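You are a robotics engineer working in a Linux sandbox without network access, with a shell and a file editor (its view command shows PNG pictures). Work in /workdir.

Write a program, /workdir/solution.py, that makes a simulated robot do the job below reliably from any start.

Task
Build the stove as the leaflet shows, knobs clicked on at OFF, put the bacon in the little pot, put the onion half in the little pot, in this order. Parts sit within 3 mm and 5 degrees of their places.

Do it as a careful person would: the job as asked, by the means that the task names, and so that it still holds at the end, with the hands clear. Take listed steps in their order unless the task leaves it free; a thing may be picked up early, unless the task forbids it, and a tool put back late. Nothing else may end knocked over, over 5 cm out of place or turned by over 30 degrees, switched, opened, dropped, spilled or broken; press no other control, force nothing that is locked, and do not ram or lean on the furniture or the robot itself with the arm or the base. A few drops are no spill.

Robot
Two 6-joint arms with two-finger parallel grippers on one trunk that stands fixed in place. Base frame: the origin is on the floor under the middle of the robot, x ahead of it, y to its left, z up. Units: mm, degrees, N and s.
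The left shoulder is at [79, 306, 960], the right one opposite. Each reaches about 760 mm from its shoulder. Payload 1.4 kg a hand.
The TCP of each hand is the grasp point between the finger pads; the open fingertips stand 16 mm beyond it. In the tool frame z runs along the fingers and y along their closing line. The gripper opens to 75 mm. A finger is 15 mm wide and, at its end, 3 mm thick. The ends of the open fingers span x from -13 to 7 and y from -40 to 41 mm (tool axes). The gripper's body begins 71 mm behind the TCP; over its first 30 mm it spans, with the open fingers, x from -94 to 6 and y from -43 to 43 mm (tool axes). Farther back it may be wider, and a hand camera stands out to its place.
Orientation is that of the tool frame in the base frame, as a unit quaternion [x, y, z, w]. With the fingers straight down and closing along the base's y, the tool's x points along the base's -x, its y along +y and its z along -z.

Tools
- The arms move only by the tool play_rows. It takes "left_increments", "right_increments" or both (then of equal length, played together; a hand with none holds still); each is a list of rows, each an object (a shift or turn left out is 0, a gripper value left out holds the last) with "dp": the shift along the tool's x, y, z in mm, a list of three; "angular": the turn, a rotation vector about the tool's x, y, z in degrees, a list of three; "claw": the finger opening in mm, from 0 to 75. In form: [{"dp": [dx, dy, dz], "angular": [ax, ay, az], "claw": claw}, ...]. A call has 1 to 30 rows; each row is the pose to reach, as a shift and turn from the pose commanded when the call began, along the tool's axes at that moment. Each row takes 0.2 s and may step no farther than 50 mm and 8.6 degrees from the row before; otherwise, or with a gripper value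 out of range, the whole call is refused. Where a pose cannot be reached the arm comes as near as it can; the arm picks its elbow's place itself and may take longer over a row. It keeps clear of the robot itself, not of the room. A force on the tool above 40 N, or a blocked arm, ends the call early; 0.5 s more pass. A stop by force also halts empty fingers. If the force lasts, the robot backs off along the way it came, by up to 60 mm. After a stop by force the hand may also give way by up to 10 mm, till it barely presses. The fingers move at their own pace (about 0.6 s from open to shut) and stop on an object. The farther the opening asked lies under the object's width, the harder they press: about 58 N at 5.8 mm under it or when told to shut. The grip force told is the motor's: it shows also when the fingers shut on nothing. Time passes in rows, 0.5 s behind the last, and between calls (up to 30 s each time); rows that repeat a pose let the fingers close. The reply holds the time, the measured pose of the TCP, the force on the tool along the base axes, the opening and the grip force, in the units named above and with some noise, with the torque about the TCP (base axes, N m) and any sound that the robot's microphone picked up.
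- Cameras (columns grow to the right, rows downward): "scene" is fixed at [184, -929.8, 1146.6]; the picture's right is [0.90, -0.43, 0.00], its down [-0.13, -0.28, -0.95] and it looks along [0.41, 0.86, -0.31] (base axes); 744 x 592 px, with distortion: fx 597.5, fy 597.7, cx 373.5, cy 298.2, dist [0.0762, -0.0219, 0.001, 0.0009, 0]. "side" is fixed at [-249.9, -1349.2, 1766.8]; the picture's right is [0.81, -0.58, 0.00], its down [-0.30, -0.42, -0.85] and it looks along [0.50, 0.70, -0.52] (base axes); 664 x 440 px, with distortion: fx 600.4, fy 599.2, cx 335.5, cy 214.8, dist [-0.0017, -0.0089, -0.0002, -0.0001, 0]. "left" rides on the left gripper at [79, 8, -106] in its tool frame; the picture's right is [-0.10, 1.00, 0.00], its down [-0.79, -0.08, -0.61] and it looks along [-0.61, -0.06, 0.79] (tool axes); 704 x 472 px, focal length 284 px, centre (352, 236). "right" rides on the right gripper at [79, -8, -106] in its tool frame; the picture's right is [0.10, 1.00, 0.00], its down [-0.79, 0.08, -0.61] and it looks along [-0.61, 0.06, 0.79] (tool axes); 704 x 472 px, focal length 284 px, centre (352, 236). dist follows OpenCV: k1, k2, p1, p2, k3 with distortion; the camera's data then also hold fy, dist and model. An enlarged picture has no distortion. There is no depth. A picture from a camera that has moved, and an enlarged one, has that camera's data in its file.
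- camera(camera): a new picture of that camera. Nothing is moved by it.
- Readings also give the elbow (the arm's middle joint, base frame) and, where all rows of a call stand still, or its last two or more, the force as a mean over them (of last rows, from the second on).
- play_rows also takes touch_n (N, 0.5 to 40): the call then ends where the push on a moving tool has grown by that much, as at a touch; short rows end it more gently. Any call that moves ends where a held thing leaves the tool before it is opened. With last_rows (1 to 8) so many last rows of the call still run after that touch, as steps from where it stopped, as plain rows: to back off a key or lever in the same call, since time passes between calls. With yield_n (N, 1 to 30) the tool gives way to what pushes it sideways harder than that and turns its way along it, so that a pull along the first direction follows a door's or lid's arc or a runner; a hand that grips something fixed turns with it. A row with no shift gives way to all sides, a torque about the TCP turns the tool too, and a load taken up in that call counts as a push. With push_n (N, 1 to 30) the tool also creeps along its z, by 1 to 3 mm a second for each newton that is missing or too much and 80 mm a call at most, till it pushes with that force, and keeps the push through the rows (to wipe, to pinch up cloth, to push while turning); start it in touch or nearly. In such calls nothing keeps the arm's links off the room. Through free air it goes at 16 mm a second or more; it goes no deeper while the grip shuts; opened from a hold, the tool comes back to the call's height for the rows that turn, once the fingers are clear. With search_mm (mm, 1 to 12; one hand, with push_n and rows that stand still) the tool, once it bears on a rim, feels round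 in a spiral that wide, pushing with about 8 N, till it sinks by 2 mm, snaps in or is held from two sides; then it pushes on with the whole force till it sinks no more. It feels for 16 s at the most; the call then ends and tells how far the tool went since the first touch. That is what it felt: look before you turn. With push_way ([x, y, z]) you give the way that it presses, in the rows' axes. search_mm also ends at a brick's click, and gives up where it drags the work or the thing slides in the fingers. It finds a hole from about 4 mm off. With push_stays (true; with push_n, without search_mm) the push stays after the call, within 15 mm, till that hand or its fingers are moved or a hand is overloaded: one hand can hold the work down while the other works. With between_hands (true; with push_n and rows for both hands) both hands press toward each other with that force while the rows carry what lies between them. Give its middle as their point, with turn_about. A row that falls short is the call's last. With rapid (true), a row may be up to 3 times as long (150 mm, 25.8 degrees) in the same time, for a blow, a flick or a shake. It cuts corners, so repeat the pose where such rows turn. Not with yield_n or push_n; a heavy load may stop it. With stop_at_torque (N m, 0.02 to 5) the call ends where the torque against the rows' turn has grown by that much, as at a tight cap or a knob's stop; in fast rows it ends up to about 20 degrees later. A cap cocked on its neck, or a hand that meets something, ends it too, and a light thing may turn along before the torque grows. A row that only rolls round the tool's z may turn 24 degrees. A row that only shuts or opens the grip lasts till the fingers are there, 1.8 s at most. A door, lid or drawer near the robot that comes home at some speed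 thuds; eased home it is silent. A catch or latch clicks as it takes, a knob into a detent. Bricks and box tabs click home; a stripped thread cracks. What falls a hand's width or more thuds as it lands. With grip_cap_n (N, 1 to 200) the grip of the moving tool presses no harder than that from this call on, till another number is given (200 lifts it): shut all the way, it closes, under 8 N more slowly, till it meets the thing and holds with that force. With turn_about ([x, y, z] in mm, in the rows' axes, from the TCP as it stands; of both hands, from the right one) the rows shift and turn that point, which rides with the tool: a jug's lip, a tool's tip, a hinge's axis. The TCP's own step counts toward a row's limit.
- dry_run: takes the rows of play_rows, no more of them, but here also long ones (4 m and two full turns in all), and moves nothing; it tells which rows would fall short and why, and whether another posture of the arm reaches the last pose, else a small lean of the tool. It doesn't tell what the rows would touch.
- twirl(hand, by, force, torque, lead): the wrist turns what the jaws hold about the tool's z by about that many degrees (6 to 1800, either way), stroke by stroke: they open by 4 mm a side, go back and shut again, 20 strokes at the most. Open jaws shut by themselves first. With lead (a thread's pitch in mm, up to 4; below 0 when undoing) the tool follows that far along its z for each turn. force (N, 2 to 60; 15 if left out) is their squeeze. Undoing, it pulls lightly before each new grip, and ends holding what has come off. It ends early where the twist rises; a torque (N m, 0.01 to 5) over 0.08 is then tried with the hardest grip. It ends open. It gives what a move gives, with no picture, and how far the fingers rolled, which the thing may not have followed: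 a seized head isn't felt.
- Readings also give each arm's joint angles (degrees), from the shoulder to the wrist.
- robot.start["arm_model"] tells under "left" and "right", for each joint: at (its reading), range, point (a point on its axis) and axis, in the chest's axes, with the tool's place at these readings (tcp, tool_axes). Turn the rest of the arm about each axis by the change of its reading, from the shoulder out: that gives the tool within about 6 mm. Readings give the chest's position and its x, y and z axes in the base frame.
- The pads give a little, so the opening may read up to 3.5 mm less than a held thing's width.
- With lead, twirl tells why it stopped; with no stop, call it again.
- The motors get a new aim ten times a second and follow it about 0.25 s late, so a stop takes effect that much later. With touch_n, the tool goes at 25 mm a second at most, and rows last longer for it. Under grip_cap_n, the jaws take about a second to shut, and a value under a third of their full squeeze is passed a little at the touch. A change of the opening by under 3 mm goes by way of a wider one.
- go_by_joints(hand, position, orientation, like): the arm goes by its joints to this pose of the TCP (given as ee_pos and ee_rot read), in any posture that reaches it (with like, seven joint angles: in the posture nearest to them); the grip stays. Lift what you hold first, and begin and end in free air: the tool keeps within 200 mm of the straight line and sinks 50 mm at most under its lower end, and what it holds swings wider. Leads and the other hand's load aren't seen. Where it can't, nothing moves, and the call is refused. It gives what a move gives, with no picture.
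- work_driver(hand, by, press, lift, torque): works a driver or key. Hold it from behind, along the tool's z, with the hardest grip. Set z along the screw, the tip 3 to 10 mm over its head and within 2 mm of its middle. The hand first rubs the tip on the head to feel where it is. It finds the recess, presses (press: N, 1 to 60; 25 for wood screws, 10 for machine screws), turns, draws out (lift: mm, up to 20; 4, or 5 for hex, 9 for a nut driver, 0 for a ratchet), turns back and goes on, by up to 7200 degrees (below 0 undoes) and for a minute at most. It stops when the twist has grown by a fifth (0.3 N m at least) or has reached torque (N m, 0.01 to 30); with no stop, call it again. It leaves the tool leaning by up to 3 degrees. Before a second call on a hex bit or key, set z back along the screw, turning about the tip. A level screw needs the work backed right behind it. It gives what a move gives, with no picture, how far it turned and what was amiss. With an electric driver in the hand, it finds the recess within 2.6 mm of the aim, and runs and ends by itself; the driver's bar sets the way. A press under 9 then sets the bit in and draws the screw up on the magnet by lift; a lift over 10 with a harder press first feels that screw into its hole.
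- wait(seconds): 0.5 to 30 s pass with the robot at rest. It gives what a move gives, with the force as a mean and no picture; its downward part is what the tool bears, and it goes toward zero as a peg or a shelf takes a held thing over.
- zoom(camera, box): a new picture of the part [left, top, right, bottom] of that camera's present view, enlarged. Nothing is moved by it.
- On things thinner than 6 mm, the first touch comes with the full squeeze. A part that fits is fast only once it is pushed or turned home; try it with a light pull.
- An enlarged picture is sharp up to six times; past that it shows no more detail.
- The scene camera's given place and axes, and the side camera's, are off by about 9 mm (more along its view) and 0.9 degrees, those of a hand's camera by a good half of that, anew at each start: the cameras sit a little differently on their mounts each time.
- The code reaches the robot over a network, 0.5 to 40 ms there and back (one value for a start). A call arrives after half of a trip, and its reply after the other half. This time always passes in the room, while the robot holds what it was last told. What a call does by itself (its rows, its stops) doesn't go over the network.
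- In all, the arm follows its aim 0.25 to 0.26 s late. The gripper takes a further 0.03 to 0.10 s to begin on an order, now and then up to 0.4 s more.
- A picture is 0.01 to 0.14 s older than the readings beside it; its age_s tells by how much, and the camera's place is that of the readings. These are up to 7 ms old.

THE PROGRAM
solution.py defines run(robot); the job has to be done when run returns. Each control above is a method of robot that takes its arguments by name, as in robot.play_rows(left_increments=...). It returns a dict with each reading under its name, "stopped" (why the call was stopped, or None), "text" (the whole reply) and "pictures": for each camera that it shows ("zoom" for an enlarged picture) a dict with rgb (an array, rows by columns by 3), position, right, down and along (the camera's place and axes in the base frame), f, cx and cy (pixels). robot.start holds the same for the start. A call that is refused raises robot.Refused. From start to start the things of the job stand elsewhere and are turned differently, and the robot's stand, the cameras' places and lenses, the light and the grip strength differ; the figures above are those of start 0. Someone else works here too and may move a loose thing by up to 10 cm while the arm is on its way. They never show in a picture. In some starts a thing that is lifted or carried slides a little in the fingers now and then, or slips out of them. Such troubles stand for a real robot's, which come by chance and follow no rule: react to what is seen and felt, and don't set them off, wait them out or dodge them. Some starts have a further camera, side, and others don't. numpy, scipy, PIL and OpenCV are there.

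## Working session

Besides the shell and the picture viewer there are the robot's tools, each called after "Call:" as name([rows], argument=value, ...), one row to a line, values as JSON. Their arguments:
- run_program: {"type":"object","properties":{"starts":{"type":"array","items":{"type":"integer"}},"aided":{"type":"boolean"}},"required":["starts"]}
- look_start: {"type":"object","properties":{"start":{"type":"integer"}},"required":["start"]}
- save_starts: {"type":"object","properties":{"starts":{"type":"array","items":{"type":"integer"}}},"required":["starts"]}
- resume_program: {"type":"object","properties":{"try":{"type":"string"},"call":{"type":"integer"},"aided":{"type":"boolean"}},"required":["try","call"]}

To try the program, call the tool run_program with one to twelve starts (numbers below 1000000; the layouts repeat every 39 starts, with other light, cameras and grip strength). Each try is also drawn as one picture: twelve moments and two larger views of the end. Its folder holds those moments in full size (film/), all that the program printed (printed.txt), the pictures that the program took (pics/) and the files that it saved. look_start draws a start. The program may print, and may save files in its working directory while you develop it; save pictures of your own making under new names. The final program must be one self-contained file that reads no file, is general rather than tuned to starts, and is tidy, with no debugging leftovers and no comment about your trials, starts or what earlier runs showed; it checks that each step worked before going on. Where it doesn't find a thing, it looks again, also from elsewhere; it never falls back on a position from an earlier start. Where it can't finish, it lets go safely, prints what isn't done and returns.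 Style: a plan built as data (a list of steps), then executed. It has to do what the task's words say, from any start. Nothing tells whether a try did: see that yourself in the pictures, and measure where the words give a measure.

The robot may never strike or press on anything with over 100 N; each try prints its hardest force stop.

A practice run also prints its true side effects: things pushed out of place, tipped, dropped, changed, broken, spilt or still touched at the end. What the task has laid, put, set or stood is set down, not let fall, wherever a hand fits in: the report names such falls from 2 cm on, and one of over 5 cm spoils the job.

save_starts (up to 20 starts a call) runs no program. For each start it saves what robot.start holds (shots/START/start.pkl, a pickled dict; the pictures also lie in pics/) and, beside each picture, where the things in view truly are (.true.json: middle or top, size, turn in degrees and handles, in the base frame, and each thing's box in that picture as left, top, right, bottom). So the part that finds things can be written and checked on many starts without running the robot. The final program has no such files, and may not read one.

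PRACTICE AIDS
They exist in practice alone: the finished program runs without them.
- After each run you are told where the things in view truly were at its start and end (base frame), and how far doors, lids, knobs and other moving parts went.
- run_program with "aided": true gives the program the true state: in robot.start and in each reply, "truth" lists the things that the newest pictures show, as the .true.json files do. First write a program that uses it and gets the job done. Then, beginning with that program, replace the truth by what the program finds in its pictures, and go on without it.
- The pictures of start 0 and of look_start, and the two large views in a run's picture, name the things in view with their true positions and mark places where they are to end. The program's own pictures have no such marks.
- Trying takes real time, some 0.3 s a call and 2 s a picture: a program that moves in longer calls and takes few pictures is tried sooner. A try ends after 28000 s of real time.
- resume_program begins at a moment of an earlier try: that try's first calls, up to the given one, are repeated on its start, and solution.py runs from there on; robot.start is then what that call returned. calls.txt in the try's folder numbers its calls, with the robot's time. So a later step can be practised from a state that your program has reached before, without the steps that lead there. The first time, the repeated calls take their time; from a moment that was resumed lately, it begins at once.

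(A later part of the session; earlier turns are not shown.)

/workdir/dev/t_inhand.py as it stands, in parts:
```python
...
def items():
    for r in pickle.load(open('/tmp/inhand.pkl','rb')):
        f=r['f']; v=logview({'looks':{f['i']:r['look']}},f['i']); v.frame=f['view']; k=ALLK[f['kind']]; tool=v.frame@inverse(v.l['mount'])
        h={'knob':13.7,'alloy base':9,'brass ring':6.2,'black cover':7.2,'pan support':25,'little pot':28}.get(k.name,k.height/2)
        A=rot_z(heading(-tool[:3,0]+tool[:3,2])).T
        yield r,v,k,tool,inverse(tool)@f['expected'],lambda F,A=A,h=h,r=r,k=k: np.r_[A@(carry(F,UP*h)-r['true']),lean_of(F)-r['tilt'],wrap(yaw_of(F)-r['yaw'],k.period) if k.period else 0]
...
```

View /workdir/runs/058_start575/film.png

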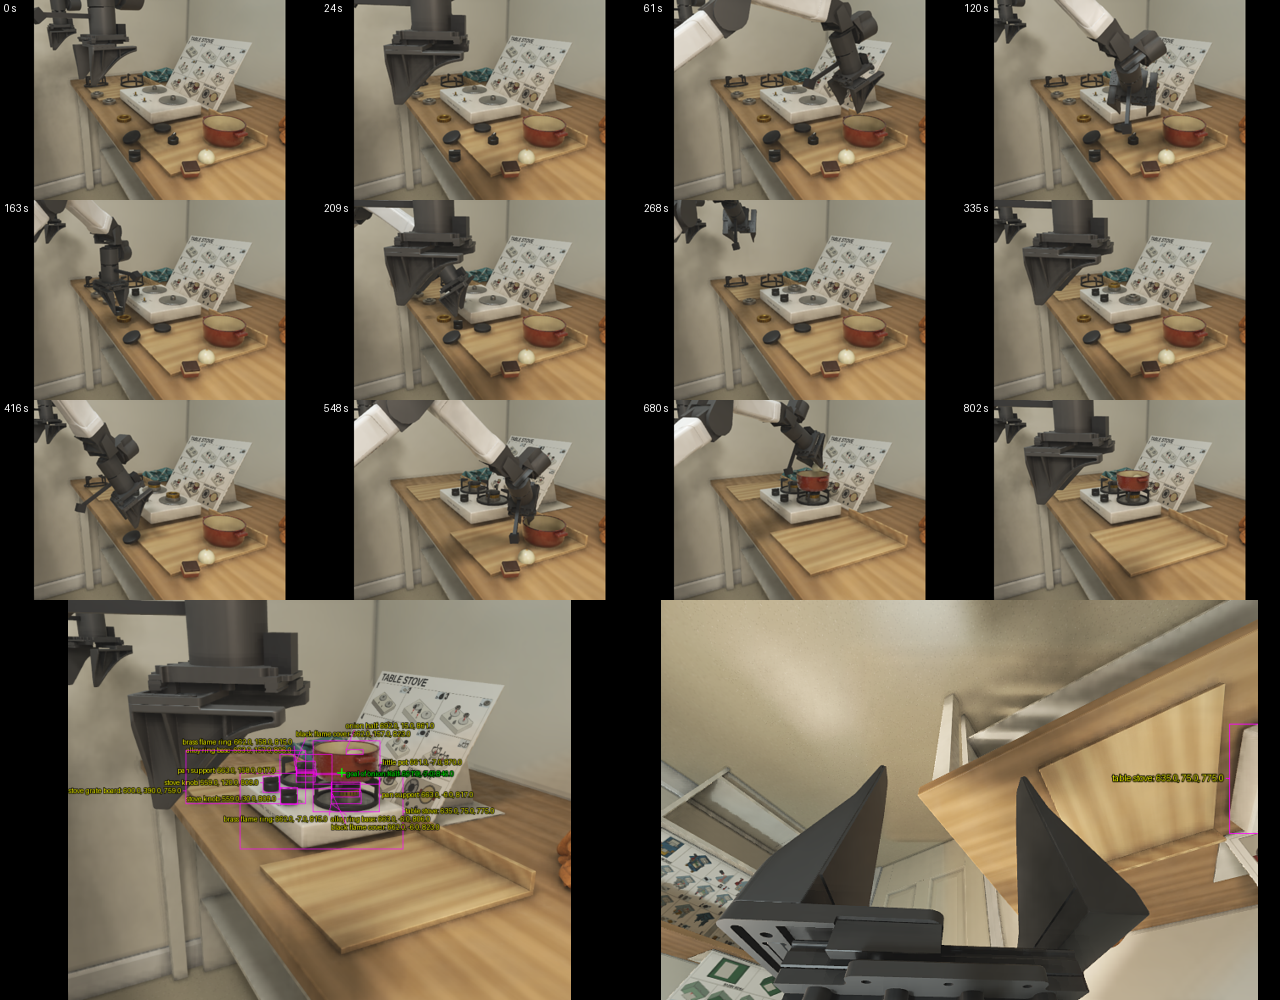

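```bash
cd /workdir && cat tools/endchk.py | head -60
```

```text
"""end state by the last truths that the aided looks logged"""
exec(open('/workdir/dev/load.py').read())
for d in sorted(sum((glob.glob(f'/workdir/runs/{p}') for p in sys.argv[1:]),[])):
    run=d.split('/')[-1]; L=getlog(run); out=[]
    T=L['looks'][-1]['truth'] or []
    st=[t for t in T if t['name']=='table stove']; p=[t for t in T if t['name']=='little pot']
    if st and p:
        S=pose(rot_z(st[0]['yaw']),(*st[0]['centre'][:2],792)); off=carry(inverse(S),p[0]['centre'])[:2]-BURNERS[1]
        print(run,'pot',off,'%.1f'%length(off),'yaw',wrap(p[0]['yaw']-st[0]['yaw'],180))
```

```bash
cd /workdir && cp -r src src_058 && cat > tools/judge.py <<'EOF'
"""usage: judge.py FILE; lines: start | stove x y yaw | kind x y z yaw ; ..."""
import sys, numpy as np
Z=dict(b=806,r=815,c=823,s=817,p=870,k=809)
for line in open(sys.argv[1]):
    if not line.strip(): continue
    n,st,rest=line.split('|'); sx,sy,syaw=map(float,st.split()); a=np.radians(syaw)
    R=np.array([[np.cos(a),-np.sin(a)],[np.sin(a),np.cos(a)]]); worst={}; bad=[]; used=set()
    for item in rest.split(';'):
        k,*v=item.split(); x,y,z,yaw=map(float,v); p=R.T@np.array([x-sx,y-sy])
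        if k in 'BO':
            d=np.linalg.norm(p-[82,28]); worst[k]=(round(d),z)
            if d>45 or z>872: bad.append(k)
            continue
        seats=[(45,-76),(-45,-76)] if k=='k' else [(82,28)] if k=='p' else [(82,28),(-82,28)]
        ds=[np.linalg.norm(p-s) for s in seats]; i=int(np.argmin(ds)); d=ds[i]
        if (k,i) in used: bad.append(k+' twice')
        used.add((k,i))
        per=dict(k=360,s=90,p=180).get(k); e=abs((yaw-syaw+per/2)%per-per/2) if per else 0
        w=worst.get(k,(0,0)); worst[k]=(max(w[0],round(d,1)),max(w[1],e))
        if d>3 or e>5 or abs(z-Z[k])>1: bad.append(k)
    print(n,'OK ' if not bad and len(used)==11 else 'BAD',bad or '',' '.join(f'{k}:{v[0]}/{v[1]:.0f}' for k,v in sorted(worst.items())))
EOF
cat > /tmp/e058.txt <<'EOF'
570|485 125 -90|b 513 43 806 0;r 513 44 815 0;c 513 206 823 0;s 513 207 817 90;b 512 207 806 0;r 513 206 815 0;c 512 43 823 0;s 513 43 817 -90;p 512 43 870 91;k 409 170 809 -90;k 409 80 809 -90;B 491 23 859 0;O 525 56 860 0
571|483 199 3|b 400 223 806 0;r 563 231 815 0;c 562 231 823 0;s 400 224 817 -87;b 564 231 806 0;r 401 223 815 0;c 401 222 823 0;s 564 231 817 -178;p 564 231 870 -177;k 441 121 809 4;k 531 125 809 4;B 536 237 859 0;O 583 226 860 0
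572|535 225 -90|b 563 307 806 0;r 563 306 815 0;c 563 306 823 0;s 563 308 817 -89;b 564 143 806 0;r 564 143 815 0;c 564 143 823 0;s 563 144 817 -90;p 563 143 870 -89;k 459 180 809 -89;k 459 270 809 -90;B 535 150 859 0;O 582 138 860 0
573|554 76 -89|b 580 159 806 0;r 580 158 815 0;c 580 158 823 0;s 583 -4 817 -179;b 583 -5 806 0;r 584 -4 815 0;c 583 -5 823 0;s 580 160 817 -89;p 583 -5 870 -88;k 479 30 809 -88;k 477 120 809 -89;B 555 -12 859 0;O 597 0 860 0
574|485 125 -90|b 513 207 806 0;r 512 44 815 0;c 513 207 823 0;s 512 207 817 90;b 513 44 806 0;r 513 206 815 0;c 512 43 823 0;s 512 44 817 -90;p 514 42 870 -89;k 409 80 809 -91;k 409 170 809 -89;B 518 24 859 0;O 518 69 860 0
575|635 75 -90|b 663 157 806 0;r 662 158 815 0;c 662 157 823 0;s 663 158 817 0;b 663 -6 806 0;r 662 -7 815 0;c 662 -6 823 0;s 663 -6 817 -90;p 661 -7 870 -90;k 559 30 809 -90;k 559 120 809 -89;B 657 -32 859 0;O 692 15 861 0
576|535 125 -90|b 563 206 806 0;r 562 43 815 0;c 562 206 823 0;s 562 207 817 0;b 563 43 806 0;r 562 206 815 0;c 562 42 823 0;s 563 44 817 -90;p 562 42 870 90;k 459 170 809 -91;k 459 80 809 -90;B 565 66 859 0;O 583 21 860 0
577|538 223 -90|b 566 305 806 0;r 567 305 815 0;c 566 141 823 0;s 565 305 817 -90;b 565 141 806 0;r 566 141 815 0;c 567 304 823 0;s 566 142 817 -91;p 565 141 870 90;k 462 178 809 -88;k 462 268 809 -91;B 586 134 859 0;O 548 144 860 0
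578|435 275 -90|b 462 193 806 0;r 462 357 815 0;c 462 192 823 0;s 463 358 817 -90;b 462 357 806 0;r 462 192 815 0;c 462 357 823 0;s 462 194 817 -90;p 462 194 870 -90;k 359 230 809 -91;k 359 320 809 -91;B 487 186 859 0;O 434 203 860 0
579|485 225 -90|b 512 307 806 0;r 513 144 815 0;c 513 143 823 0;s 512 307 817 -180;b 513 143 806 0;r 512 307 815 0;c 512 307 823 0;s 513 144 817 -90;p 513 143 870 -90;k 409 180 809 -90;k 409 270 809 -90;B 533 159 859 0;O 520 115 860 0
580|435 275 -90|b 463 193 806 0;r 463 193 815 0;c 462 193 823 0;s 463 358 817 -90;b 463 356 806 0;r 463 357 815 0;c 463 357 823 0;s 463 194 817 89;p 463 193 870 -90;k 359 230 809 -90;k 359 320 809 -91;B 439 199 859 0;O 493 185 860 0
581|485 175 -90|b 513 94 806 0;r 513 93 815 0;c 513 93 823 0;s 513 258 817 0;b 513 257 806 0;r 513 256 815 0;c 513 256 823 0;s 512 94 817 -90;p 514 92 870 -90;k 409 130 809 -90;k 409 220 809 -90;B 519 69 859 0;O 533 112 860 0
EOF
python tools/judge.py /tmp/e058.txt; for d in runs/058_start5*; do echo $d $(grep -c -i "snap\|click" $d/calls.txt) $(grep -c -i thud $d/calls.txt); done; head -5 runs/058_start570/calls.txt | cut -c1-250
```

```text
570 OK   B:30/859 O:18/860 b:1.0/0 c:1.0/0 k:0/0 p:1.0/1 r:1.0/0 s:0/0
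571 OK   B:28/859 O:20/860 b:0.6/0 c:1.5/0 k:1.1/1 p:0.6/0 r:1.4/0 s:1.4/1
572 OK   B:29/859 O:20/860 b:1.0/0 c:1.0/0 k:0/1 p:0/1 r:1.0/0 s:1.0/1
573 OK   B:29/859 O:15/860 b:0.8/0 c:0.7/0 k:0.4/1 p:0.7/1 r:1.6/0 s:1.6/0
574 OK   B:20/859 O:26/860 b:1.0/0 c:1.0/0 k:0/1 p:1.4/1 r:1.4/0 s:1.4/0
575 OK   B:26/859 O:36/861 b:1.0/0 c:1.4/0 k:0/1 p:2.0/0 r:1.4/0 s:1.0/0
576 OK   B:23/859 O:30/860 b:1.0/0 c:1.4/0 k:0/1 p:1.4/0 r:1.4/0 s:1.0/0
577 OK   B:21/859 O:18/860 b:1.0/0 c:1.4/0 k:0/2 p:1.0/0 r:1.0/0 s:1.0/1
578 OK   B:25/859 O:31/860 b:1.0/0 c:1.4/0 k:0/1 p:1.4/0 r:1.4/0 s:1.4/0
579 OK   B:26/859 O:29/860 b:1.0/0 c:1.0/0 k:0/0 p:0/0 r:1.0/0 s:1.0/0
580 OK   B:25/859 O:31/860 b:1.0/0 c:1.0/0 k:0/1 p:0/0 r:0/0 s:1.0/1
581 OK   B:25/859 O:28/860 b:1.0/0 c:1.0/0 k:0/0 p:1.4/0 r:1.0/0 s:1.4/0
runs/058_start570 0 0
runs/058_start571 0 0
runs/058_start572 0 0
runs/058_start573 0 0
runs/058_start574 0 0
runs/058_start575 0 0
runs/058_start576 0 0
runs/058_start577 0 0
runs/058_start578 0 0
runs/058_start579 0 0
runs/058_start580 0 0
runs/058_start581 0 0
1 1.5 s go_by_joints
2 2.9 s go_by_joints
3 4.8 s play_rows
4 4.8 s camera
5 7.0 s play_rows
```

Call:
run_program(starts=[582,583,584,585,586,587,588,589,590,591,592,593])

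```text
start 582: the program ran to its end; ended at 675 s after 310 calls; force stops 0; side effects: none; picture: runs/059_start582/film.png
truly, at the start (base frame, mm): table stove middle [468.0, 218.0, 775.0], turned -1.0 degrees; alloy ring base middle [277.0, 513.0, 755.0], turned -79.0 degrees; brass flame ring middle [590.0, 406.0, 746.0], turned -50.0 degrees; black flame cover middle [378.0, -210.0, 747.0], turned -179.0 degrees; pan support middle [362.0, 648.0, 774.0], turned -45.0 degrees; alloy ring base middle [422.0, 381.0, 749.0], turned -109.0 degrees; brass flame ring middle [292.0, 53.0, 755.0], turned 116.0 degrees; black flame cover middle [512.0, 52.0, 756.0], turned -90.0 degrees; pan support middle [520.0, 648.0, 774.0], turned -45.0 degrees; little pot middle [517.0, -187.0, 775.0], turned -110.0 degrees; stove knob middle [280.0, -16.0, 759.0], turned 116.0 degrees; stove knob middle [420.0, 6.0, 762.0], turned -139.0 degrees; bacon middle [292.0, -182.0, 759.0], turned 153.0 degrees; little pot top [517.0, -183.0, 751.0], turned 70.0 degrees; onion half middle [367.0, -108.0, 763.0], turned 132.0 degrees; little pot board middle [450.0, -40.0, 759.0], turned -90.0 degrees
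truly, at the end (base frame, mm): table stove middle [468.0, 218.0, 775.0], turned -1.0 degrees; alloy ring base middle [550.0, 245.0, 806.0], turned -102.0 degrees; brass flame ring middle [550.0, 245.0, 815.0], turned -72.0 degrees; black flame cover middle [550.0, 244.0, 823.0], turned -131.0 degrees; pan support middle [385.0, 248.0, 817.0], turned 179.0 degrees; alloy ring base middle [386.0, 248.0, 806.0], turned -161.0 degrees; brass flame ring middle [386.0, 248.0, 815.0], turned 153.0 degrees; black flame cover middle [386.0, 248.0, 823.0], turned -63.0 degrees; pan support middle [550.0, 244.0, 817.0], turned -2.0 degrees; little pot middle [550.0, 243.0, 870.0], turned -2.0 degrees; stove knob middle [511.0, 141.0, 809.0], turned -1.0 degrees; stove knob middle [421.0, 143.0, 809.0], turned -1.0 degrees; bacon middle [568.0, 264.0, 859.0], turned -59.0 degrees; little pot top [550.0, 243.0, 846.0], turned 178.0 degrees; onion half middle [531.0, 238.0, 860.0], turned -148.0 degrees; stove grate board middle [450.0, 590.0, 759.0], turned -90.0 degrees
the left arm did not get there: stopped in row 10 (left hand): the held thing left the tool; the commanded pose is now the measured one
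the fingers did not get round the little pot

start 583: the program ran to its end; ended at 564 s after 281 calls; force stops 0; side effects: none; picture: runs/059_start583/film.png
truly, at the start (base frame, mm): table stove middle [485.0, 175.0, 775.0], turned -90.0 degrees; alloy ring base middle [312.0, 180.0, 749.0], turned 66.0 degrees; brass flame ring middle [307.0, 275.0, 746.0], turned -76.0 degrees; black flame cover middle [560.0, -116.0, 756.0], turned -91.0 degrees; pan support middle [313.0, 619.0, 772.0], turned -34.0 degrees; alloy ring base middle [307.0, 398.0, 758.0], turned -101.0 degrees; brass flame ring middle [314.0, 16.0, 746.0], turned 160.0 degrees; black flame cover middle [529.0, -42.0, 756.0], turned -8.0 degrees; pan support middle [515.0, 569.0, 774.0], turned -43.0 degrees; little pot middle [528.0, -244.0, 777.0], turned 92.0 degrees; stove knob middle [267.0, -73.0, 753.0], turned 160.0 degrees; stove knob middle [393.0, -128.0, 762.0], turned -90.0 degrees; bacon middle [322.0, -145.0, 762.0], turned 161.0 degrees; little pot top [528.0, -244.0, 753.0], turned -88.0 degrees; onion half middle [386.0, -245.0, 763.0], turned 97.0 degrees; little pot board middle [450.0, -140.0, 759.0], turned -90.0 degrees
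truly, at the end (base frame, mm): table stove middle [485.0, 175.0, 775.0], turned -90.0 degrees; alloy ring base middle [512.0, 257.0, 806.0], turned 85.0 degrees; brass flame ring middle [512.0, 257.0, 815.0], turned -57.0 degrees; black flame cover middle [513.0, 93.0, 823.0], turned -80.0 degrees; pan support middle [513.0, 257.0, 817.0], turned -180.0 degrees; alloy ring base middle [512.0, 93.0, 806.0], turned -161.0 degrees; brass flame ring middle [513.0, 93.0, 815.0], turned -141.0 degrees; black flame cover middle [512.0, 257.0, 823.0], turned 31.0 degrees; pan support middle [513.0, 93.0, 817.0], turned -90.0 degrees; little pot middle [513.0, 93.0, 870.0], turned 90.0 degrees; stove knob middle [409.0, 130.0, 809.0], turned -88.0 degrees; stove knob middle [409.0, 220.0, 809.0], turned -89.0 degrees; bacon middle [486.0, 100.0, 859.0], turned 162.0 degrees; little pot top [513.0, 93.0, 846.0], turned -90.0 degrees; onion half middle [531.0, 89.0, 860.0], turned 137.0 degrees; stove grate board middle [447.0, 509.0, 759.0], turned -88.0 degrees
the black cover is not where it was

start 584: the program ran to its end; ended at 598 s after 279 calls; force stops 0; side effects: none; picture: runs/059_start584/film.png
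truly, at the start (base frame, mm): table stove middle [441.0, 222.0, 775.0], turned -89.0 degrees; alloy ring base middle [261.0, 336.0, 749.0], turned 93.0 degrees; brass flame ring middle [480.0, 455.0, 755.0], turned -90.0 degrees; black flame cover middle [276.0, 84.0, 747.0], turned -7.0 degrees; pan support middle [275.0, 675.0, 771.0], turned -46.0 degrees; alloy ring base middle [335.0, 442.0, 758.0], turned -119.0 degrees; brass flame ring middle [259.0, 233.0, 746.0], turned -80.0 degrees; black flame cover middle [275.0, -274.0, 747.0], turned -54.0 degrees; pan support middle [470.0, 598.0, 774.0], turned -45.0 degrees; little pot middle [490.0, -154.0, 777.0], turned -101.0 degrees; stove knob middle [298.0, 10.0, 762.0], turned 162.0 degrees; stove knob middle [397.0, -6.0, 762.0], turned 24.0 degrees; bacon middle [215.0, -102.0, 753.0], turned -179.0 degrees; little pot top [490.0, -154.0, 753.0], turned 79.0 degrees; onion half middle [364.0, -195.0, 763.0], turned -33.0 degrees; little pot board middle [400.0, -90.0, 759.0], turned -90.0 degrees
truly, at the end (base frame, mm): table stove middle [441.0, 222.0, 775.0], turned -89.0 degrees; alloy ring base middle [470.0, 141.0, 806.0], turned 4.0 degrees; brass flame ring middle [467.0, 304.0, 815.0], turned -119.0 degrees; black flame cover middle [466.0, 305.0, 823.0], turned 75.0 degrees; pan support middle [467.0, 306.0, 817.0], turned -89.0 degrees; alloy ring base middle [467.0, 305.0, 806.0], turned -167.0 degrees; brass flame ring middle [471.0, 141.0, 815.0], turned -118.0 degrees; black flame cover middle [471.0, 141.0, 823.0], turned -3.0 degrees; pan support middle [470.0, 142.0, 817.0], turned -89.0 degrees; little pot middle [471.0, 140.0, 870.0], turned -88.0 degrees; stove knob middle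 [365.0, 266.0, 809.0], turned -88.0 degrees; stove knob middle [366.0, 176.0, 809.0], turned -89.0 degrees; bacon middle [453.0, 120.0, 859.0], turned -141.0 degrees; little pot top [471.0, 140.0, 846.0], turned 92.0 degrees; onion half middle [486.0, 153.0, 860.0], turned 97.0 degrees; stove grate board middle [400.0, 540.0, 759.0], turned -90.0 degrees
the onion half does not show in the hand as it was taken

start 585: the program ran to its end; ended at 1418 s after 780 calls; force stops 0; side effects: none; picture: runs/059_start585/film.png
truly, at the start (base frame, mm): table stove middle [632.0, 75.0, 775.0], turned -88.0 degrees; alloy ring base middle [485.0, 305.0, 758.0], turned -90.0 degrees; brass flame ring middle [456.0, 82.0, 746.0], turned -32.0 degrees; black flame cover middle [498.0, -145.0, 756.0], turned 89.0 degrees; pan support middle [478.0, 448.0, 774.0], turned -69.0 degrees; alloy ring base middle [466.0, 210.0, 749.0], turned 96.0 degrees; brass flame ring middle [465.0, -63.0, 746.0], turned 143.0 degrees; black flame cover middle [605.0, -153.0, 756.0], turned 65.0 degrees; pan support middle [670.0, 448.0, 774.0], turned -45.0 degrees; little pot middle [693.0, -379.0, 776.0], turned 139.0 degrees; stove knob middle [449.0, -246.0, 762.0], turned 13.0 degrees; stove knob middle [525.0, -262.0, 762.0], turned 9.0 degrees; bacon middle [417.0, -318.0, 758.0], turned 14.0 degrees; onion half middle [541.0, -363.0, 763.0], turned -166.0 degrees; little pot board middle [600.0, -240.0, 759.0], turned -90.0 degrees; stove grate board middle [600.0, 390.0, 759.0], turned -90.0 degrees
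truly, at the end (base frame, mm): table stove middle [632.0, 75.0, 775.0], turned -88.0 degrees; alloy ring base middle [656.0, 158.0, 806.0], turned -98.0 degrees; brass flame ring middle [663.0, -5.0, 815.0], turned -50.0 degrees; black flame cover middle [655.0, 157.0, 823.0], turned 122.0 degrees; pan support middle [662.0, -5.0, 817.0], turned -88.0 degrees; alloy ring base middle [663.0, -5.0, 806.0], turned 67.0 degrees; brass flame ring middle [656.0, 157.0, 815.0], turned 165.0 degrees; black flame cover middle [663.0, -4.0, 823.0], turned 77.0 degrees; pan support middle [656.0, 159.0, 817.0], turned -88.0 degrees; little pot middle [685.0, -401.0, 773.0], turned 157.0 degrees; stove knob middle [558.0, 28.0, 809.0], turned -89.0 degrees; stove knob middle [554.0, 117.0, 809.0], turned -87.0 degrees; bacon middle [418.0, -318.0, 753.0], turned 13.0 degrees; little pot top [685.0, -398.0, 750.0], turned -23.0 degrees; onion half middle [542.0, -363.0, 763.0], turned -166.0 degrees
truly, parts that move: green mailer right front ear turns from 90 (shut) to 0 (open) degrees: -0 at the start, -0 to -0 on the way, -0 at the end; green mailer front wall turns from 90 (shut) to 0 (open) degrees: 0 at the start, 0 to 0 on the way, 0 at the end; green mailer left front ear turns from 90 (shut) to 0 (open) degrees: -0 at the start, -0 to -0 on the way, -0 at the end
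the little pot does not go down on its place
the little pot does not go down on its place
the little pot does not go down on its place
the little pot does not go down on its place
the little pot does not go down on its place
the little pot does not go down on its place
the little pot does not go down on its place
the little pot does not go down on its place
the little pot does not go down on its place
the little pot does not go down on its place
the little pot does not go down on its place
the right arm did not get there: stopped in row 14 (right hand): the held thing left the tool; the commanded pose is now the measured one
not done: put the little pot on the right support
not done: put the bacon in the little pot
not done: put the onion half in the little pot
not done: see that the little pot still sits right

start 586: the program ran to its end; ended at 677 s after 319 calls; force stops 0; side effects: none; picture: runs/059_start586/film.png
truly, at the start (base frame, mm): table stove middle [535.0, 125.0, 775.0], turned -90.0 degrees; alloy ring base middle [326.0, 353.0, 755.0], turned -108.0 degrees; brass flame ring middle [580.0, 355.0, 755.0], turned -90.0 degrees; black flame cover middle [616.0, -178.0, 756.0], turned 180.0 degrees; pan support middle [364.0, 513.0, 774.0], turned 49.0 degrees; alloy ring base middle [373.0, 138.0, 749.0], turned -172.0 degrees; brass flame ring middle [360.0, 16.0, 746.0], turned 4.0 degrees; black flame cover middle [562.0, -98.0, 756.0], turned -90.0 degrees; pan support middle [552.0, 474.0, 774.0], turned 176.0 degrees; little pot middle [573.0, -289.0, 777.0], turned -2.0 degrees; stove knob middle [318.0, -197.0, 753.0], turned -144.0 degrees; stove knob middle [482.0, -164.0, 762.0], turned -78.0 degrees;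 bacon middle [351.0, -269.0, 762.0], turned 69.0 degrees; little pot top [573.0, -289.0, 753.0], turned 178.0 degrees; onion half middle [441.0, -330.0, 760.0], turned 92.0 degrees; little pot board middle [500.0, -190.0, 759.0], turned -90.0 degrees
truly, at the end (base frame, mm): table stove middle [535.0, 125.0, 775.0], turned -90.0 degrees; alloy ring base middle [562.0, 43.0, 806.0], turned 111.0 degrees; brass flame ring middle [562.0, 208.0, 815.0], turned -100.0 degrees; black flame cover middle [562.0, 208.0, 823.0], turned -100.0 degrees; pan support middle [563.0, 44.0, 817.0], turned 0.0 degrees; alloy ring base middle [562.0, 207.0, 806.0], turned -151.0 degrees; brass flame ring middle [562.0, 43.0, 815.0], turned 15.0 degrees; black flame cover middle [561.0, 43.0, 823.0], turned -80.0 degrees; pan support middle [562.0, 208.0, 817.0], turned 90.0 degrees; little pot middle [561.0, 43.0, 870.0], turned 89.0 degrees; stove knob middle [459.0, 170.0, 809.0], turned -91.0 degrees; stove knob middle [459.0, 80.0, 809.0], turned -90.0 degrees; bacon middle [568.0, 17.0, 859.0], turned 129.0 degrees; little pot top [561.0, 43.0, 846.0], turned -91.0 degrees; onion half middle [580.0, 62.0, 860.0], turned -138.0 degrees; stove grate board middle [500.0, 440.0, 759.0], turned -90.0 degrees
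truly, parts that move: green mailer front wall turns from 90 (shut) to 0 (open) degrees: 0 at the start, 0 to 0 on the way, 0 at the end

start 587: the program ran to its end; ended at 755 s after 360 calls; force stops 0; side effects: none; picture: runs/059_start587/film.png
truly, at the start (base frame, mm): table stove middle [418.0, 173.0, 775.0], turned 93.0 degrees; alloy ring base middle [285.0, 405.0, 758.0], turned -90.0 degrees; brass flame ring middle [513.0, 398.0, 755.0], turned -46.0 degrees; black flame cover middle [235.0, -198.0, 755.0], turned -121.0 degrees; pan support middle [282.0, 549.0, 774.0], turned -175.0 degrees; alloy ring base middle [377.0, 405.0, 758.0], turned -90.0 degrees; brass flame ring middle [237.0, 158.0, 746.0], turned -59.0 degrees; black flame cover middle [462.0, -48.0, 756.0], turned -90.0 degrees; pan support middle [470.0, 548.0, 774.0], turned -45.0 degrees; little pot middle [468.0, -188.0, 777.0], turned -90.0 degrees; stove knob middle [232.0, -117.0, 760.0], turned 58.0 degrees; stove knob middle [343.0, -128.0, 762.0], turned -90.0 degrees; bacon middle [258.0, -317.0, 753.0], turned -105.0 degrees; little pot top [468.0, -188.0, 753.0], turned 90.0 degrees; onion half middle [350.0, -266.0, 763.0], turned -143.0 degrees; little pot board middle [400.0, -140.0, 759.0], turned -90.0 degrees
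truly, at the end (base frame, mm): table stove middle [418.0, 173.0, 775.0], turned 93.0 degrees; alloy ring base middle [385.0, 253.0, 806.0], turned -155.0 degrees; brass flame ring middle [395.0, 90.0, 815.0], turned -82.0 degrees; black flame cover middle [384.0, 252.0, 823.0], turned -99.0 degrees; pan support middle [394.0, 91.0, 817.0], turned 93.0 degrees; alloy ring base middle [394.0, 90.0, 806.0], turned -145.0 degrees; brass flame ring middle [385.0, 252.0, 815.0], turned -54.0 degrees; black flame cover middle [395.0, 90.0, 823.0], turned -75.0 degrees; pan support middle [385.0, 253.0, 817.0], turned -87.0 degrees; little pot middle [385.0, 253.0, 870.0], turned -87.0 degrees; stove knob middle [492.0, 222.0, 809.0], turned 93.0 degrees; stove knob middle [496.0, 132.0, 809.0], turned 93.0 degrees; bacon middle [358.0, 262.0, 859.0], turned -13.0 degrees; little pot top [385.0, 253.0, 846.0], turned 93.0 degrees; onion half middle [405.0, 246.0, 860.0], turned -91.0 degrees; stove grate board middle [400.0, 490.0, 759.0], turned -90.0 degrees
the little pot does not sit right
the little pot does not sit right
the left arm cannot move: it found no way there; nothing moved

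start 588: the program ran to its end; ended at 505 s after 247 calls; force stops 0; side effects: none; picture: runs/059_start588/film.png
truly, at the start (base frame, mm): table stove middle [520.0, 276.0, 775.0], turned -89.0 degrees; alloy ring base middle [352.0, 441.0, 754.0], turned 79.0 degrees; brass flame ring middle [576.0, 514.0, 755.0], turned -89.0 degrees; black flame cover middle [436.0, 14.0, 756.0], turned 19.0 degrees; pan support middle [405.0, 654.0, 774.0], turned -44.0 degrees; alloy ring base middle [473.0, 512.0, 758.0], turned -89.0 degrees; brass flame ring middle [323.0, 92.0, 751.0], turned -51.0 degrees; black flame cover middle [609.0, 60.0, 756.0], turned -96.0 degrees; pan support middle [576.0, 630.0, 774.0], turned -91.0 degrees; little pot middle [568.0, -88.0, 777.0], turned -90.0 degrees; stove knob middle [329.0, -11.0, 759.0], turned -173.0 degrees; stove knob middle [460.0, -57.0, 762.0], turned -121.0 degrees; bacon middle [333.0, -75.0, 761.0], turned 158.0 degrees; little pot top [568.0, -88.0, 753.0], turned 90.0 degrees; onion half middle [427.0, -129.0, 763.0], turned -155.0 degrees; little pot board middle [500.0, -40.0, 759.0], turned -90.0 degrees
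truly, at the end (base frame, mm): table stove middle [520.0, 276.0, 775.0], turned -89.0 degrees; alloy ring base middle [550.0, 195.0, 806.0], turned 1.0 degrees; brass flame ring middle [550.0, 195.0, 815.0], turned -127.0 degrees; black flame cover middle [546.0, 358.0, 823.0], turned 60.0 degrees; pan support middle [547.0, 360.0, 817.0], turned -89.0 degrees; alloy ring base middle [546.0, 358.0, 806.0], turned -87.0 degrees; brass flame ring middle [546.0, 358.0, 815.0], turned 2.0 degrees; black flame cover middle [550.0, 195.0, 823.0], turned -105.0 degrees; pan support middle [549.0, 196.0, 817.0], turned -179.0 degrees; little pot middle [549.0, 195.0, 870.0], turned -87.0 degrees; stove knob middle [445.0, 230.0, 809.0], turned -88.0 degrees; stove knob middle [443.0, 320.0, 809.0], turned -89.0 degrees; bacon middle [521.0, 202.0, 859.0], turned 163.0 degrees; little pot top [549.0, 195.0, 846.0], turned 93.0 degrees; onion half middle [567.0, 189.0, 860.0], turned -116.0 degrees; stove grate board middle [494.0, 597.0, 759.0], turned -89.0 degrees

start 589: the program ran to its end; ended at 635 s after 311 calls; force stops 0; side effects: none; picture: runs/059_start589/film.png
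truly, at the start (base frame, mm): table stove middle [585.0, 225.0, 775.0], turned -90.0 degrees; alloy ring base middle [393.0, 469.0, 758.0], turned -14.0 degrees; brass flame ring middle [422.0, 309.0, 746.0], turned -59.0 degrees; black flame cover middle [388.0, 185.0, 747.0], turned -81.0 degrees; pan support middle [401.0, 626.0, 774.0], turned -135.0 degrees; alloy ring base middle [563.0, 458.0, 758.0], turned 13.0 degrees; brass flame ring middle [404.0, 46.0, 753.0], turned -20.0 degrees; black flame cover middle [480.0, -83.0, 756.0], turned 69.0 degrees; pan support middle [612.0, 620.0, 774.0], turned -45.0 degrees; little pot middle [622.0, -199.0, 777.0], turned 11.0 degrees; stove knob middle [365.0, -28.0, 753.0], turned 102.0 degrees; stove knob middle [545.0, 26.0, 762.0], turned -149.0 degrees; bacon middle [404.0, -131.0, 762.0], turned -46.0 degrees; little pot top [622.0, -199.0, 753.0], turned -169.0 degrees; onion half middle [498.0, -165.0, 763.0], turned -90.0 degrees; little pot board middle [550.0, -90.0, 759.0], turned -90.0 degrees
truly, at the end (base frame, mm): table stove middle [585.0, 225.0, 775.0], turned -90.0 degrees; alloy ring base middle [614.0, 144.0, 806.0], turned -65.0 degrees; brass flame ring middle [614.0, 144.0, 815.0], turned -79.0 degrees; black flame cover middle [614.0, 144.0, 823.0], turned -72.0 degrees; pan support middle [612.0, 307.0, 817.0], turned -90.0 degrees; alloy ring base middle [613.0, 307.0, 806.0], turned 7.0 degrees; brass flame ring middle [613.0, 307.0, 815.0], turned 28.0 degrees; black flame cover middle [613.0, 306.0, 823.0], turned 118.0 degrees; pan support middle [612.0, 144.0, 817.0], turned -90.0 degrees; little pot middle [613.0, 143.0, 870.0], turned 90.0 degrees; stove knob middle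 [509.0, 270.0, 809.0], turned -90.0 degrees; stove knob middle [509.0, 180.0, 809.0], turned -91.0 degrees; bacon middle [584.0, 151.0, 859.0], turned -19.0 degrees; little pot top [613.0, 143.0, 846.0], turned -90.0 degrees; onion half middle [630.0, 139.0, 860.0], turned -59.0 degrees; stove grate board middle [542.0, 561.0, 759.0], turned -90.0 degrees
the little pot does not sit right

start 590: the program ran to its end; ended at 566 s after 280 calls; force stops 0; side effects: none; picture: runs/059_start590/film.png
truly, at the start (base frame, mm): table stove middle [535.0, 275.0, 775.0], turned -90.0 degrees; alloy ring base middle [361.0, 299.0, 749.0], turned -110.0 degrees; brass flame ring middle [341.0, 398.0, 746.0], turned 134.0 degrees; black flame cover middle [517.0, 29.0, 756.0], turned 27.0 degrees; pan support middle [378.0, 702.0, 772.0], turned 146.0 degrees; alloy ring base middle [564.0, 508.0, 758.0], turned -178.0 degrees; brass flame ring middle [382.0, -158.0, 755.0], turned -90.0 degrees; black flame cover middle [622.0, 1.0, 756.0], turned -101.0 degrees; pan support middle [570.0, 648.0, 774.0], turned -45.0 degrees; little pot middle [583.0, -139.0, 777.0], turned -145.0 degrees; stove knob middle [353.0, -33.0, 762.0], turned -138.0 degrees; stove knob middle [447.0, -40.0, 762.0], turned -91.0 degrees; bacon middle [314.0, -93.0, 755.0], turned -85.0 degrees; little pot top [583.0, -139.0, 753.0], turned 35.0 degrees; onion half middle [450.0, -127.0, 763.0], turned -91.0 degrees; little pot board middle [503.0, -53.0, 759.0], turned -91.0 degrees
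truly, at the end (base frame, mm): table stove middle [535.0, 275.0, 775.0], turned -90.0 degrees; alloy ring base middle [563.0, 192.0, 806.0], turned -130.0 degrees; brass flame ring middle [563.0, 356.0, 815.0], turned 114.0 degrees; black flame cover middle [563.0, 356.0, 823.0], turned 58.0 degrees; pan support middle [563.0, 357.0, 817.0], turned -180.0 degrees; alloy ring base middle [563.0, 357.0, 806.0], turned 152.0 degrees; brass flame ring middle [562.0, 192.0, 815.0], turned -39.0 degrees; black flame cover middle [562.0, 192.0, 823.0], turned -91.0 degrees; pan support middle [562.0, 194.0, 817.0], turned -90.0 degrees; little pot middle [562.0, 193.0, 870.0], turned -89.0 degrees; stove knob middle [459.0, 320.0, 809.0], turned -91.0 degrees; stove knob middle [459.0, 230.0, 809.0], turned -90.0 degrees; bacon middle [535.0, 200.0, 861.0], turned -11.0 degrees; little pot top [562.0, 193.0, 846.0], turned 91.0 degrees; onion half middle [581.0, 189.0, 860.0], turned -50.0 degrees; stove grate board middle [500.0, 590.0, 759.0], turned -90.0 degrees
the little pot does not sit right

start 591: the program ran to its end; ended at 749 s after 361 calls; force stops 0; side effects: none; picture: runs/059_start591/film.png
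truly, at the start (base frame, mm): table stove middle [585.0, 125.0, 775.0], turned -90.0 degrees; alloy ring base middle [404.0, 451.0, 758.0], turned 175.0 degrees; brass flame ring middle [413.0, 199.0, 746.0], turned -123.0 degrees; black flame cover middle [416.0, -35.0, 749.0], turned -51.0 degrees; pan support middle [418.0, 571.0, 771.0], turned 88.0 degrees; alloy ring base middle [464.0, 363.0, 758.0], turned -62.0 degrees; brass flame ring middle [401.0, 89.0, 746.0], turned -81.0 degrees; black flame cover middle [556.0, -386.0, 747.0], turned 111.0 degrees; pan support middle [612.0, 589.0, 772.0], turned 38.0 degrees; little pot middle [627.0, -240.0, 777.0], turned -109.0 degrees; stove knob middle [365.0, -121.0, 753.0], turned 94.0 degrees; stove knob middle [510.0, -132.0, 762.0], turned -160.0 degrees; bacon middle [375.0, -297.0, 759.0], turned 34.0 degrees; little pot top [627.0, -240.0, 753.0], turned 71.0 degrees; onion half middle [408.0, -204.0, 763.0], turned -107.0 degrees; little pot board middle [550.0, -190.0, 759.0], turned -90.0 degrees
truly, at the end (base frame, mm): table stove middle [585.0, 125.0, 775.0], turned -90.0 degrees; alloy ring base middle [613.0, 42.0, 806.0], turned 124.0 degrees; brass flame ring middle [613.0, 42.0, 815.0], turned -143.0 degrees; black flame cover middle [613.0, 206.0, 823.0], turned 18.0 degrees; pan support middle [612.0, 208.0, 817.0], turned 0.0 degrees; alloy ring base middle [613.0, 207.0, 806.0], turned -82.0 degrees; brass flame ring middle [613.0, 206.0, 815.0], turned -61.0 degrees; black flame cover middle [613.0, 41.0, 823.0], turned 140.0 degrees; pan support middle [612.0, 44.0, 817.0], turned 0.0 degrees; little pot middle [613.0, 42.0, 870.0], turned -90.0 degrees; stove knob middle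 [509.0, 80.0, 809.0], turned -92.0 degrees; stove knob middle [509.0, 170.0, 809.0], turned -89.0 degrees; bacon middle [615.0, 64.0, 859.0], turned 51.0 degrees; onion half middle [632.0, 23.0, 860.0], turned -87.0 degrees; stove grate board middle [550.0, 440.0, 759.0], turned -90.0 degrees
the fingers did not get round the pan support
the little pot does not sit right
the little pot does not sit right

start 592: the program ran to its end; ended at 581 s after 286 calls; force stops 0; side effects: none; picture: runs/059_start592/film.png
truly, at the start (base frame, mm): table stove middle [535.0, 125.0, 775.0], turned -90.0 degrees; alloy ring base middle [378.0, 336.0, 758.0], turned 6.0 degrees; brass flame ring middle [605.0, 336.0, 755.0], turned 158.0 degrees; black flame cover middle [375.0, 195.0, 747.0], turned -73.0 degrees; pan support middle [374.0, 492.0, 774.0], turned 64.0 degrees; alloy ring base middle [477.0, 355.0, 758.0], turned -90.0 degrees; brass flame ring middle [361.0, -139.0, 755.0], turned -2.0 degrees; black flame cover middle [514.0, -110.0, 756.0], turned 9.0 degrees; pan support middle [548.0, 491.0, 774.0], turned -78.0 degrees; little pot middle [588.0, -263.0, 777.0], turned -71.0 degrees; stove knob middle [326.0, -217.0, 758.0], turned 82.0 degrees; stove knob middle [443.0, -178.0, 762.0], turned -90.0 degrees; bacon middle [366.0, -354.0, 753.0], turned 29.0 degrees; little pot top [588.0, -263.0, 753.0], turned 109.0 degrees; onion half middle [403.0, -260.0, 763.0], turned -159.0 degrees; stove grate board middle [500.0, 440.0, 759.0], turned -90.0 degrees
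truly, at the end (base frame, mm): table stove middle [535.0, 125.0, 775.0], turned -90.0 degrees; alloy ring base middle [563.0, 207.0, 806.0], turned -13.0 degrees; brass flame ring middle [562.0, 43.0, 815.0], turned 147.0 degrees; black flame cover middle [564.0, 207.0, 823.0], turned -73.0 degrees; pan support middle [562.0, 208.0, 817.0], turned 0.0 degrees; alloy ring base middle [563.0, 43.0, 806.0], turned -120.0 degrees; brass flame ring middle [564.0, 207.0, 815.0], turned 38.0 degrees; black flame cover middle [562.0, 42.0, 823.0], turned 10.0 degrees; pan support middle [562.0, 44.0, 817.0], turned -180.0 degrees; little pot middle [562.0, 42.0, 870.0], turned -90.0 degrees; stove knob middle [459.0, 80.0, 809.0], turned -91.0 degrees; stove knob middle [459.0, 170.0, 809.0], turned -90.0 degrees; bacon middle [567.0, 65.0, 859.0], turned 49.0 degrees; little pot top [562.0, 42.0, 846.0], turned 90.0 degrees; onion half middle [584.0, 21.0, 860.0], turned -143.0 degrees; stove grate board middle [500.0, 440.0, 759.0], turned -90.0 degrees
the little pot does not sit right

start 593: the program ran to its end; ended at 624 s after 299 calls; force stops 0; side effects: none; picture: runs/059_start593/film.png
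truly, at the start (base frame, mm): table stove middle [500.0, 169.0, 775.0], turned 175.0 degrees; alloy ring base middle [385.0, 355.0, 758.0], turned -90.0 degrees; brass flame ring middle [580.0, 355.0, 755.0], turned -90.0 degrees; black flame cover middle [357.0, -374.0, 747.0], turned 112.0 degrees; pan support middle [384.0, 571.0, 772.0], turned 117.0 degrees; alloy ring base middle [477.0, 355.0, 758.0], turned -90.0 degrees; brass flame ring middle [358.0, -5.0, 746.0], turned 66.0 degrees; black flame cover middle [391.0, -105.0, 756.0], turned -97.0 degrees; pan support middle [570.0, 498.0, 774.0], turned -45.0 degrees; little pot middle [568.0, -238.0, 777.0], turned -90.0 degrees; stove knob middle [324.0, -85.0, 753.0], turned 41.0 degrees; stove knob middle [443.0, -178.0, 762.0], turned -90.0 degrees; bacon middle [344.0, -232.0, 762.0], turned 152.0 degrees; little pot top [568.0, -238.0, 753.0], turned 90.0 degrees; onion half middle [451.0, -297.0, 763.0], turned -34.0 degrees; stove grate board middle [500.0, 440.0, 759.0], turned -90.0 degrees
truly, at the end (base frame, mm): table stove middle [500.0, 169.0, 775.0], turned 175.0 degrees; alloy ring base middle [579.0, 133.0, 806.0], turned -105.0 degrees; brass flame ring middle [415.0, 148.0, 815.0], turned -124.0 degrees; black flame cover middle [415.0, 148.0, 823.0], turned 177.0 degrees; pan support middle [415.0, 150.0, 817.0], turned -5.0 degrees; alloy ring base middle [416.0, 149.0, 806.0], turned -123.0 degrees; brass flame ring middle [579.0, 132.0, 815.0], turned 101.0 degrees; black flame cover middle [579.0, 132.0, 823.0], turned -62.0 degrees; pan support middle [579.0, 134.0, 817.0], turned -95.0 degrees; little pot middle [416.0, 148.0, 870.0], turned -6.0 degrees; stove knob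 middle [552.0, 241.0, 809.0], turned 174.0 degrees; stove knob middle [462.0, 249.0, 809.0], turned 174.0 degrees; bacon middle [433.0, 130.0, 859.0], turned 140.0 degrees; little pot top [416.0, 148.0, 846.0], turned 174.0 degrees; onion half middle [425.0, 177.0, 860.0], turned 38.0 degrees; stove grate board middle [500.0, 440.0, 759.0], turned -90.0 degrees
the little pot does not sit right
```

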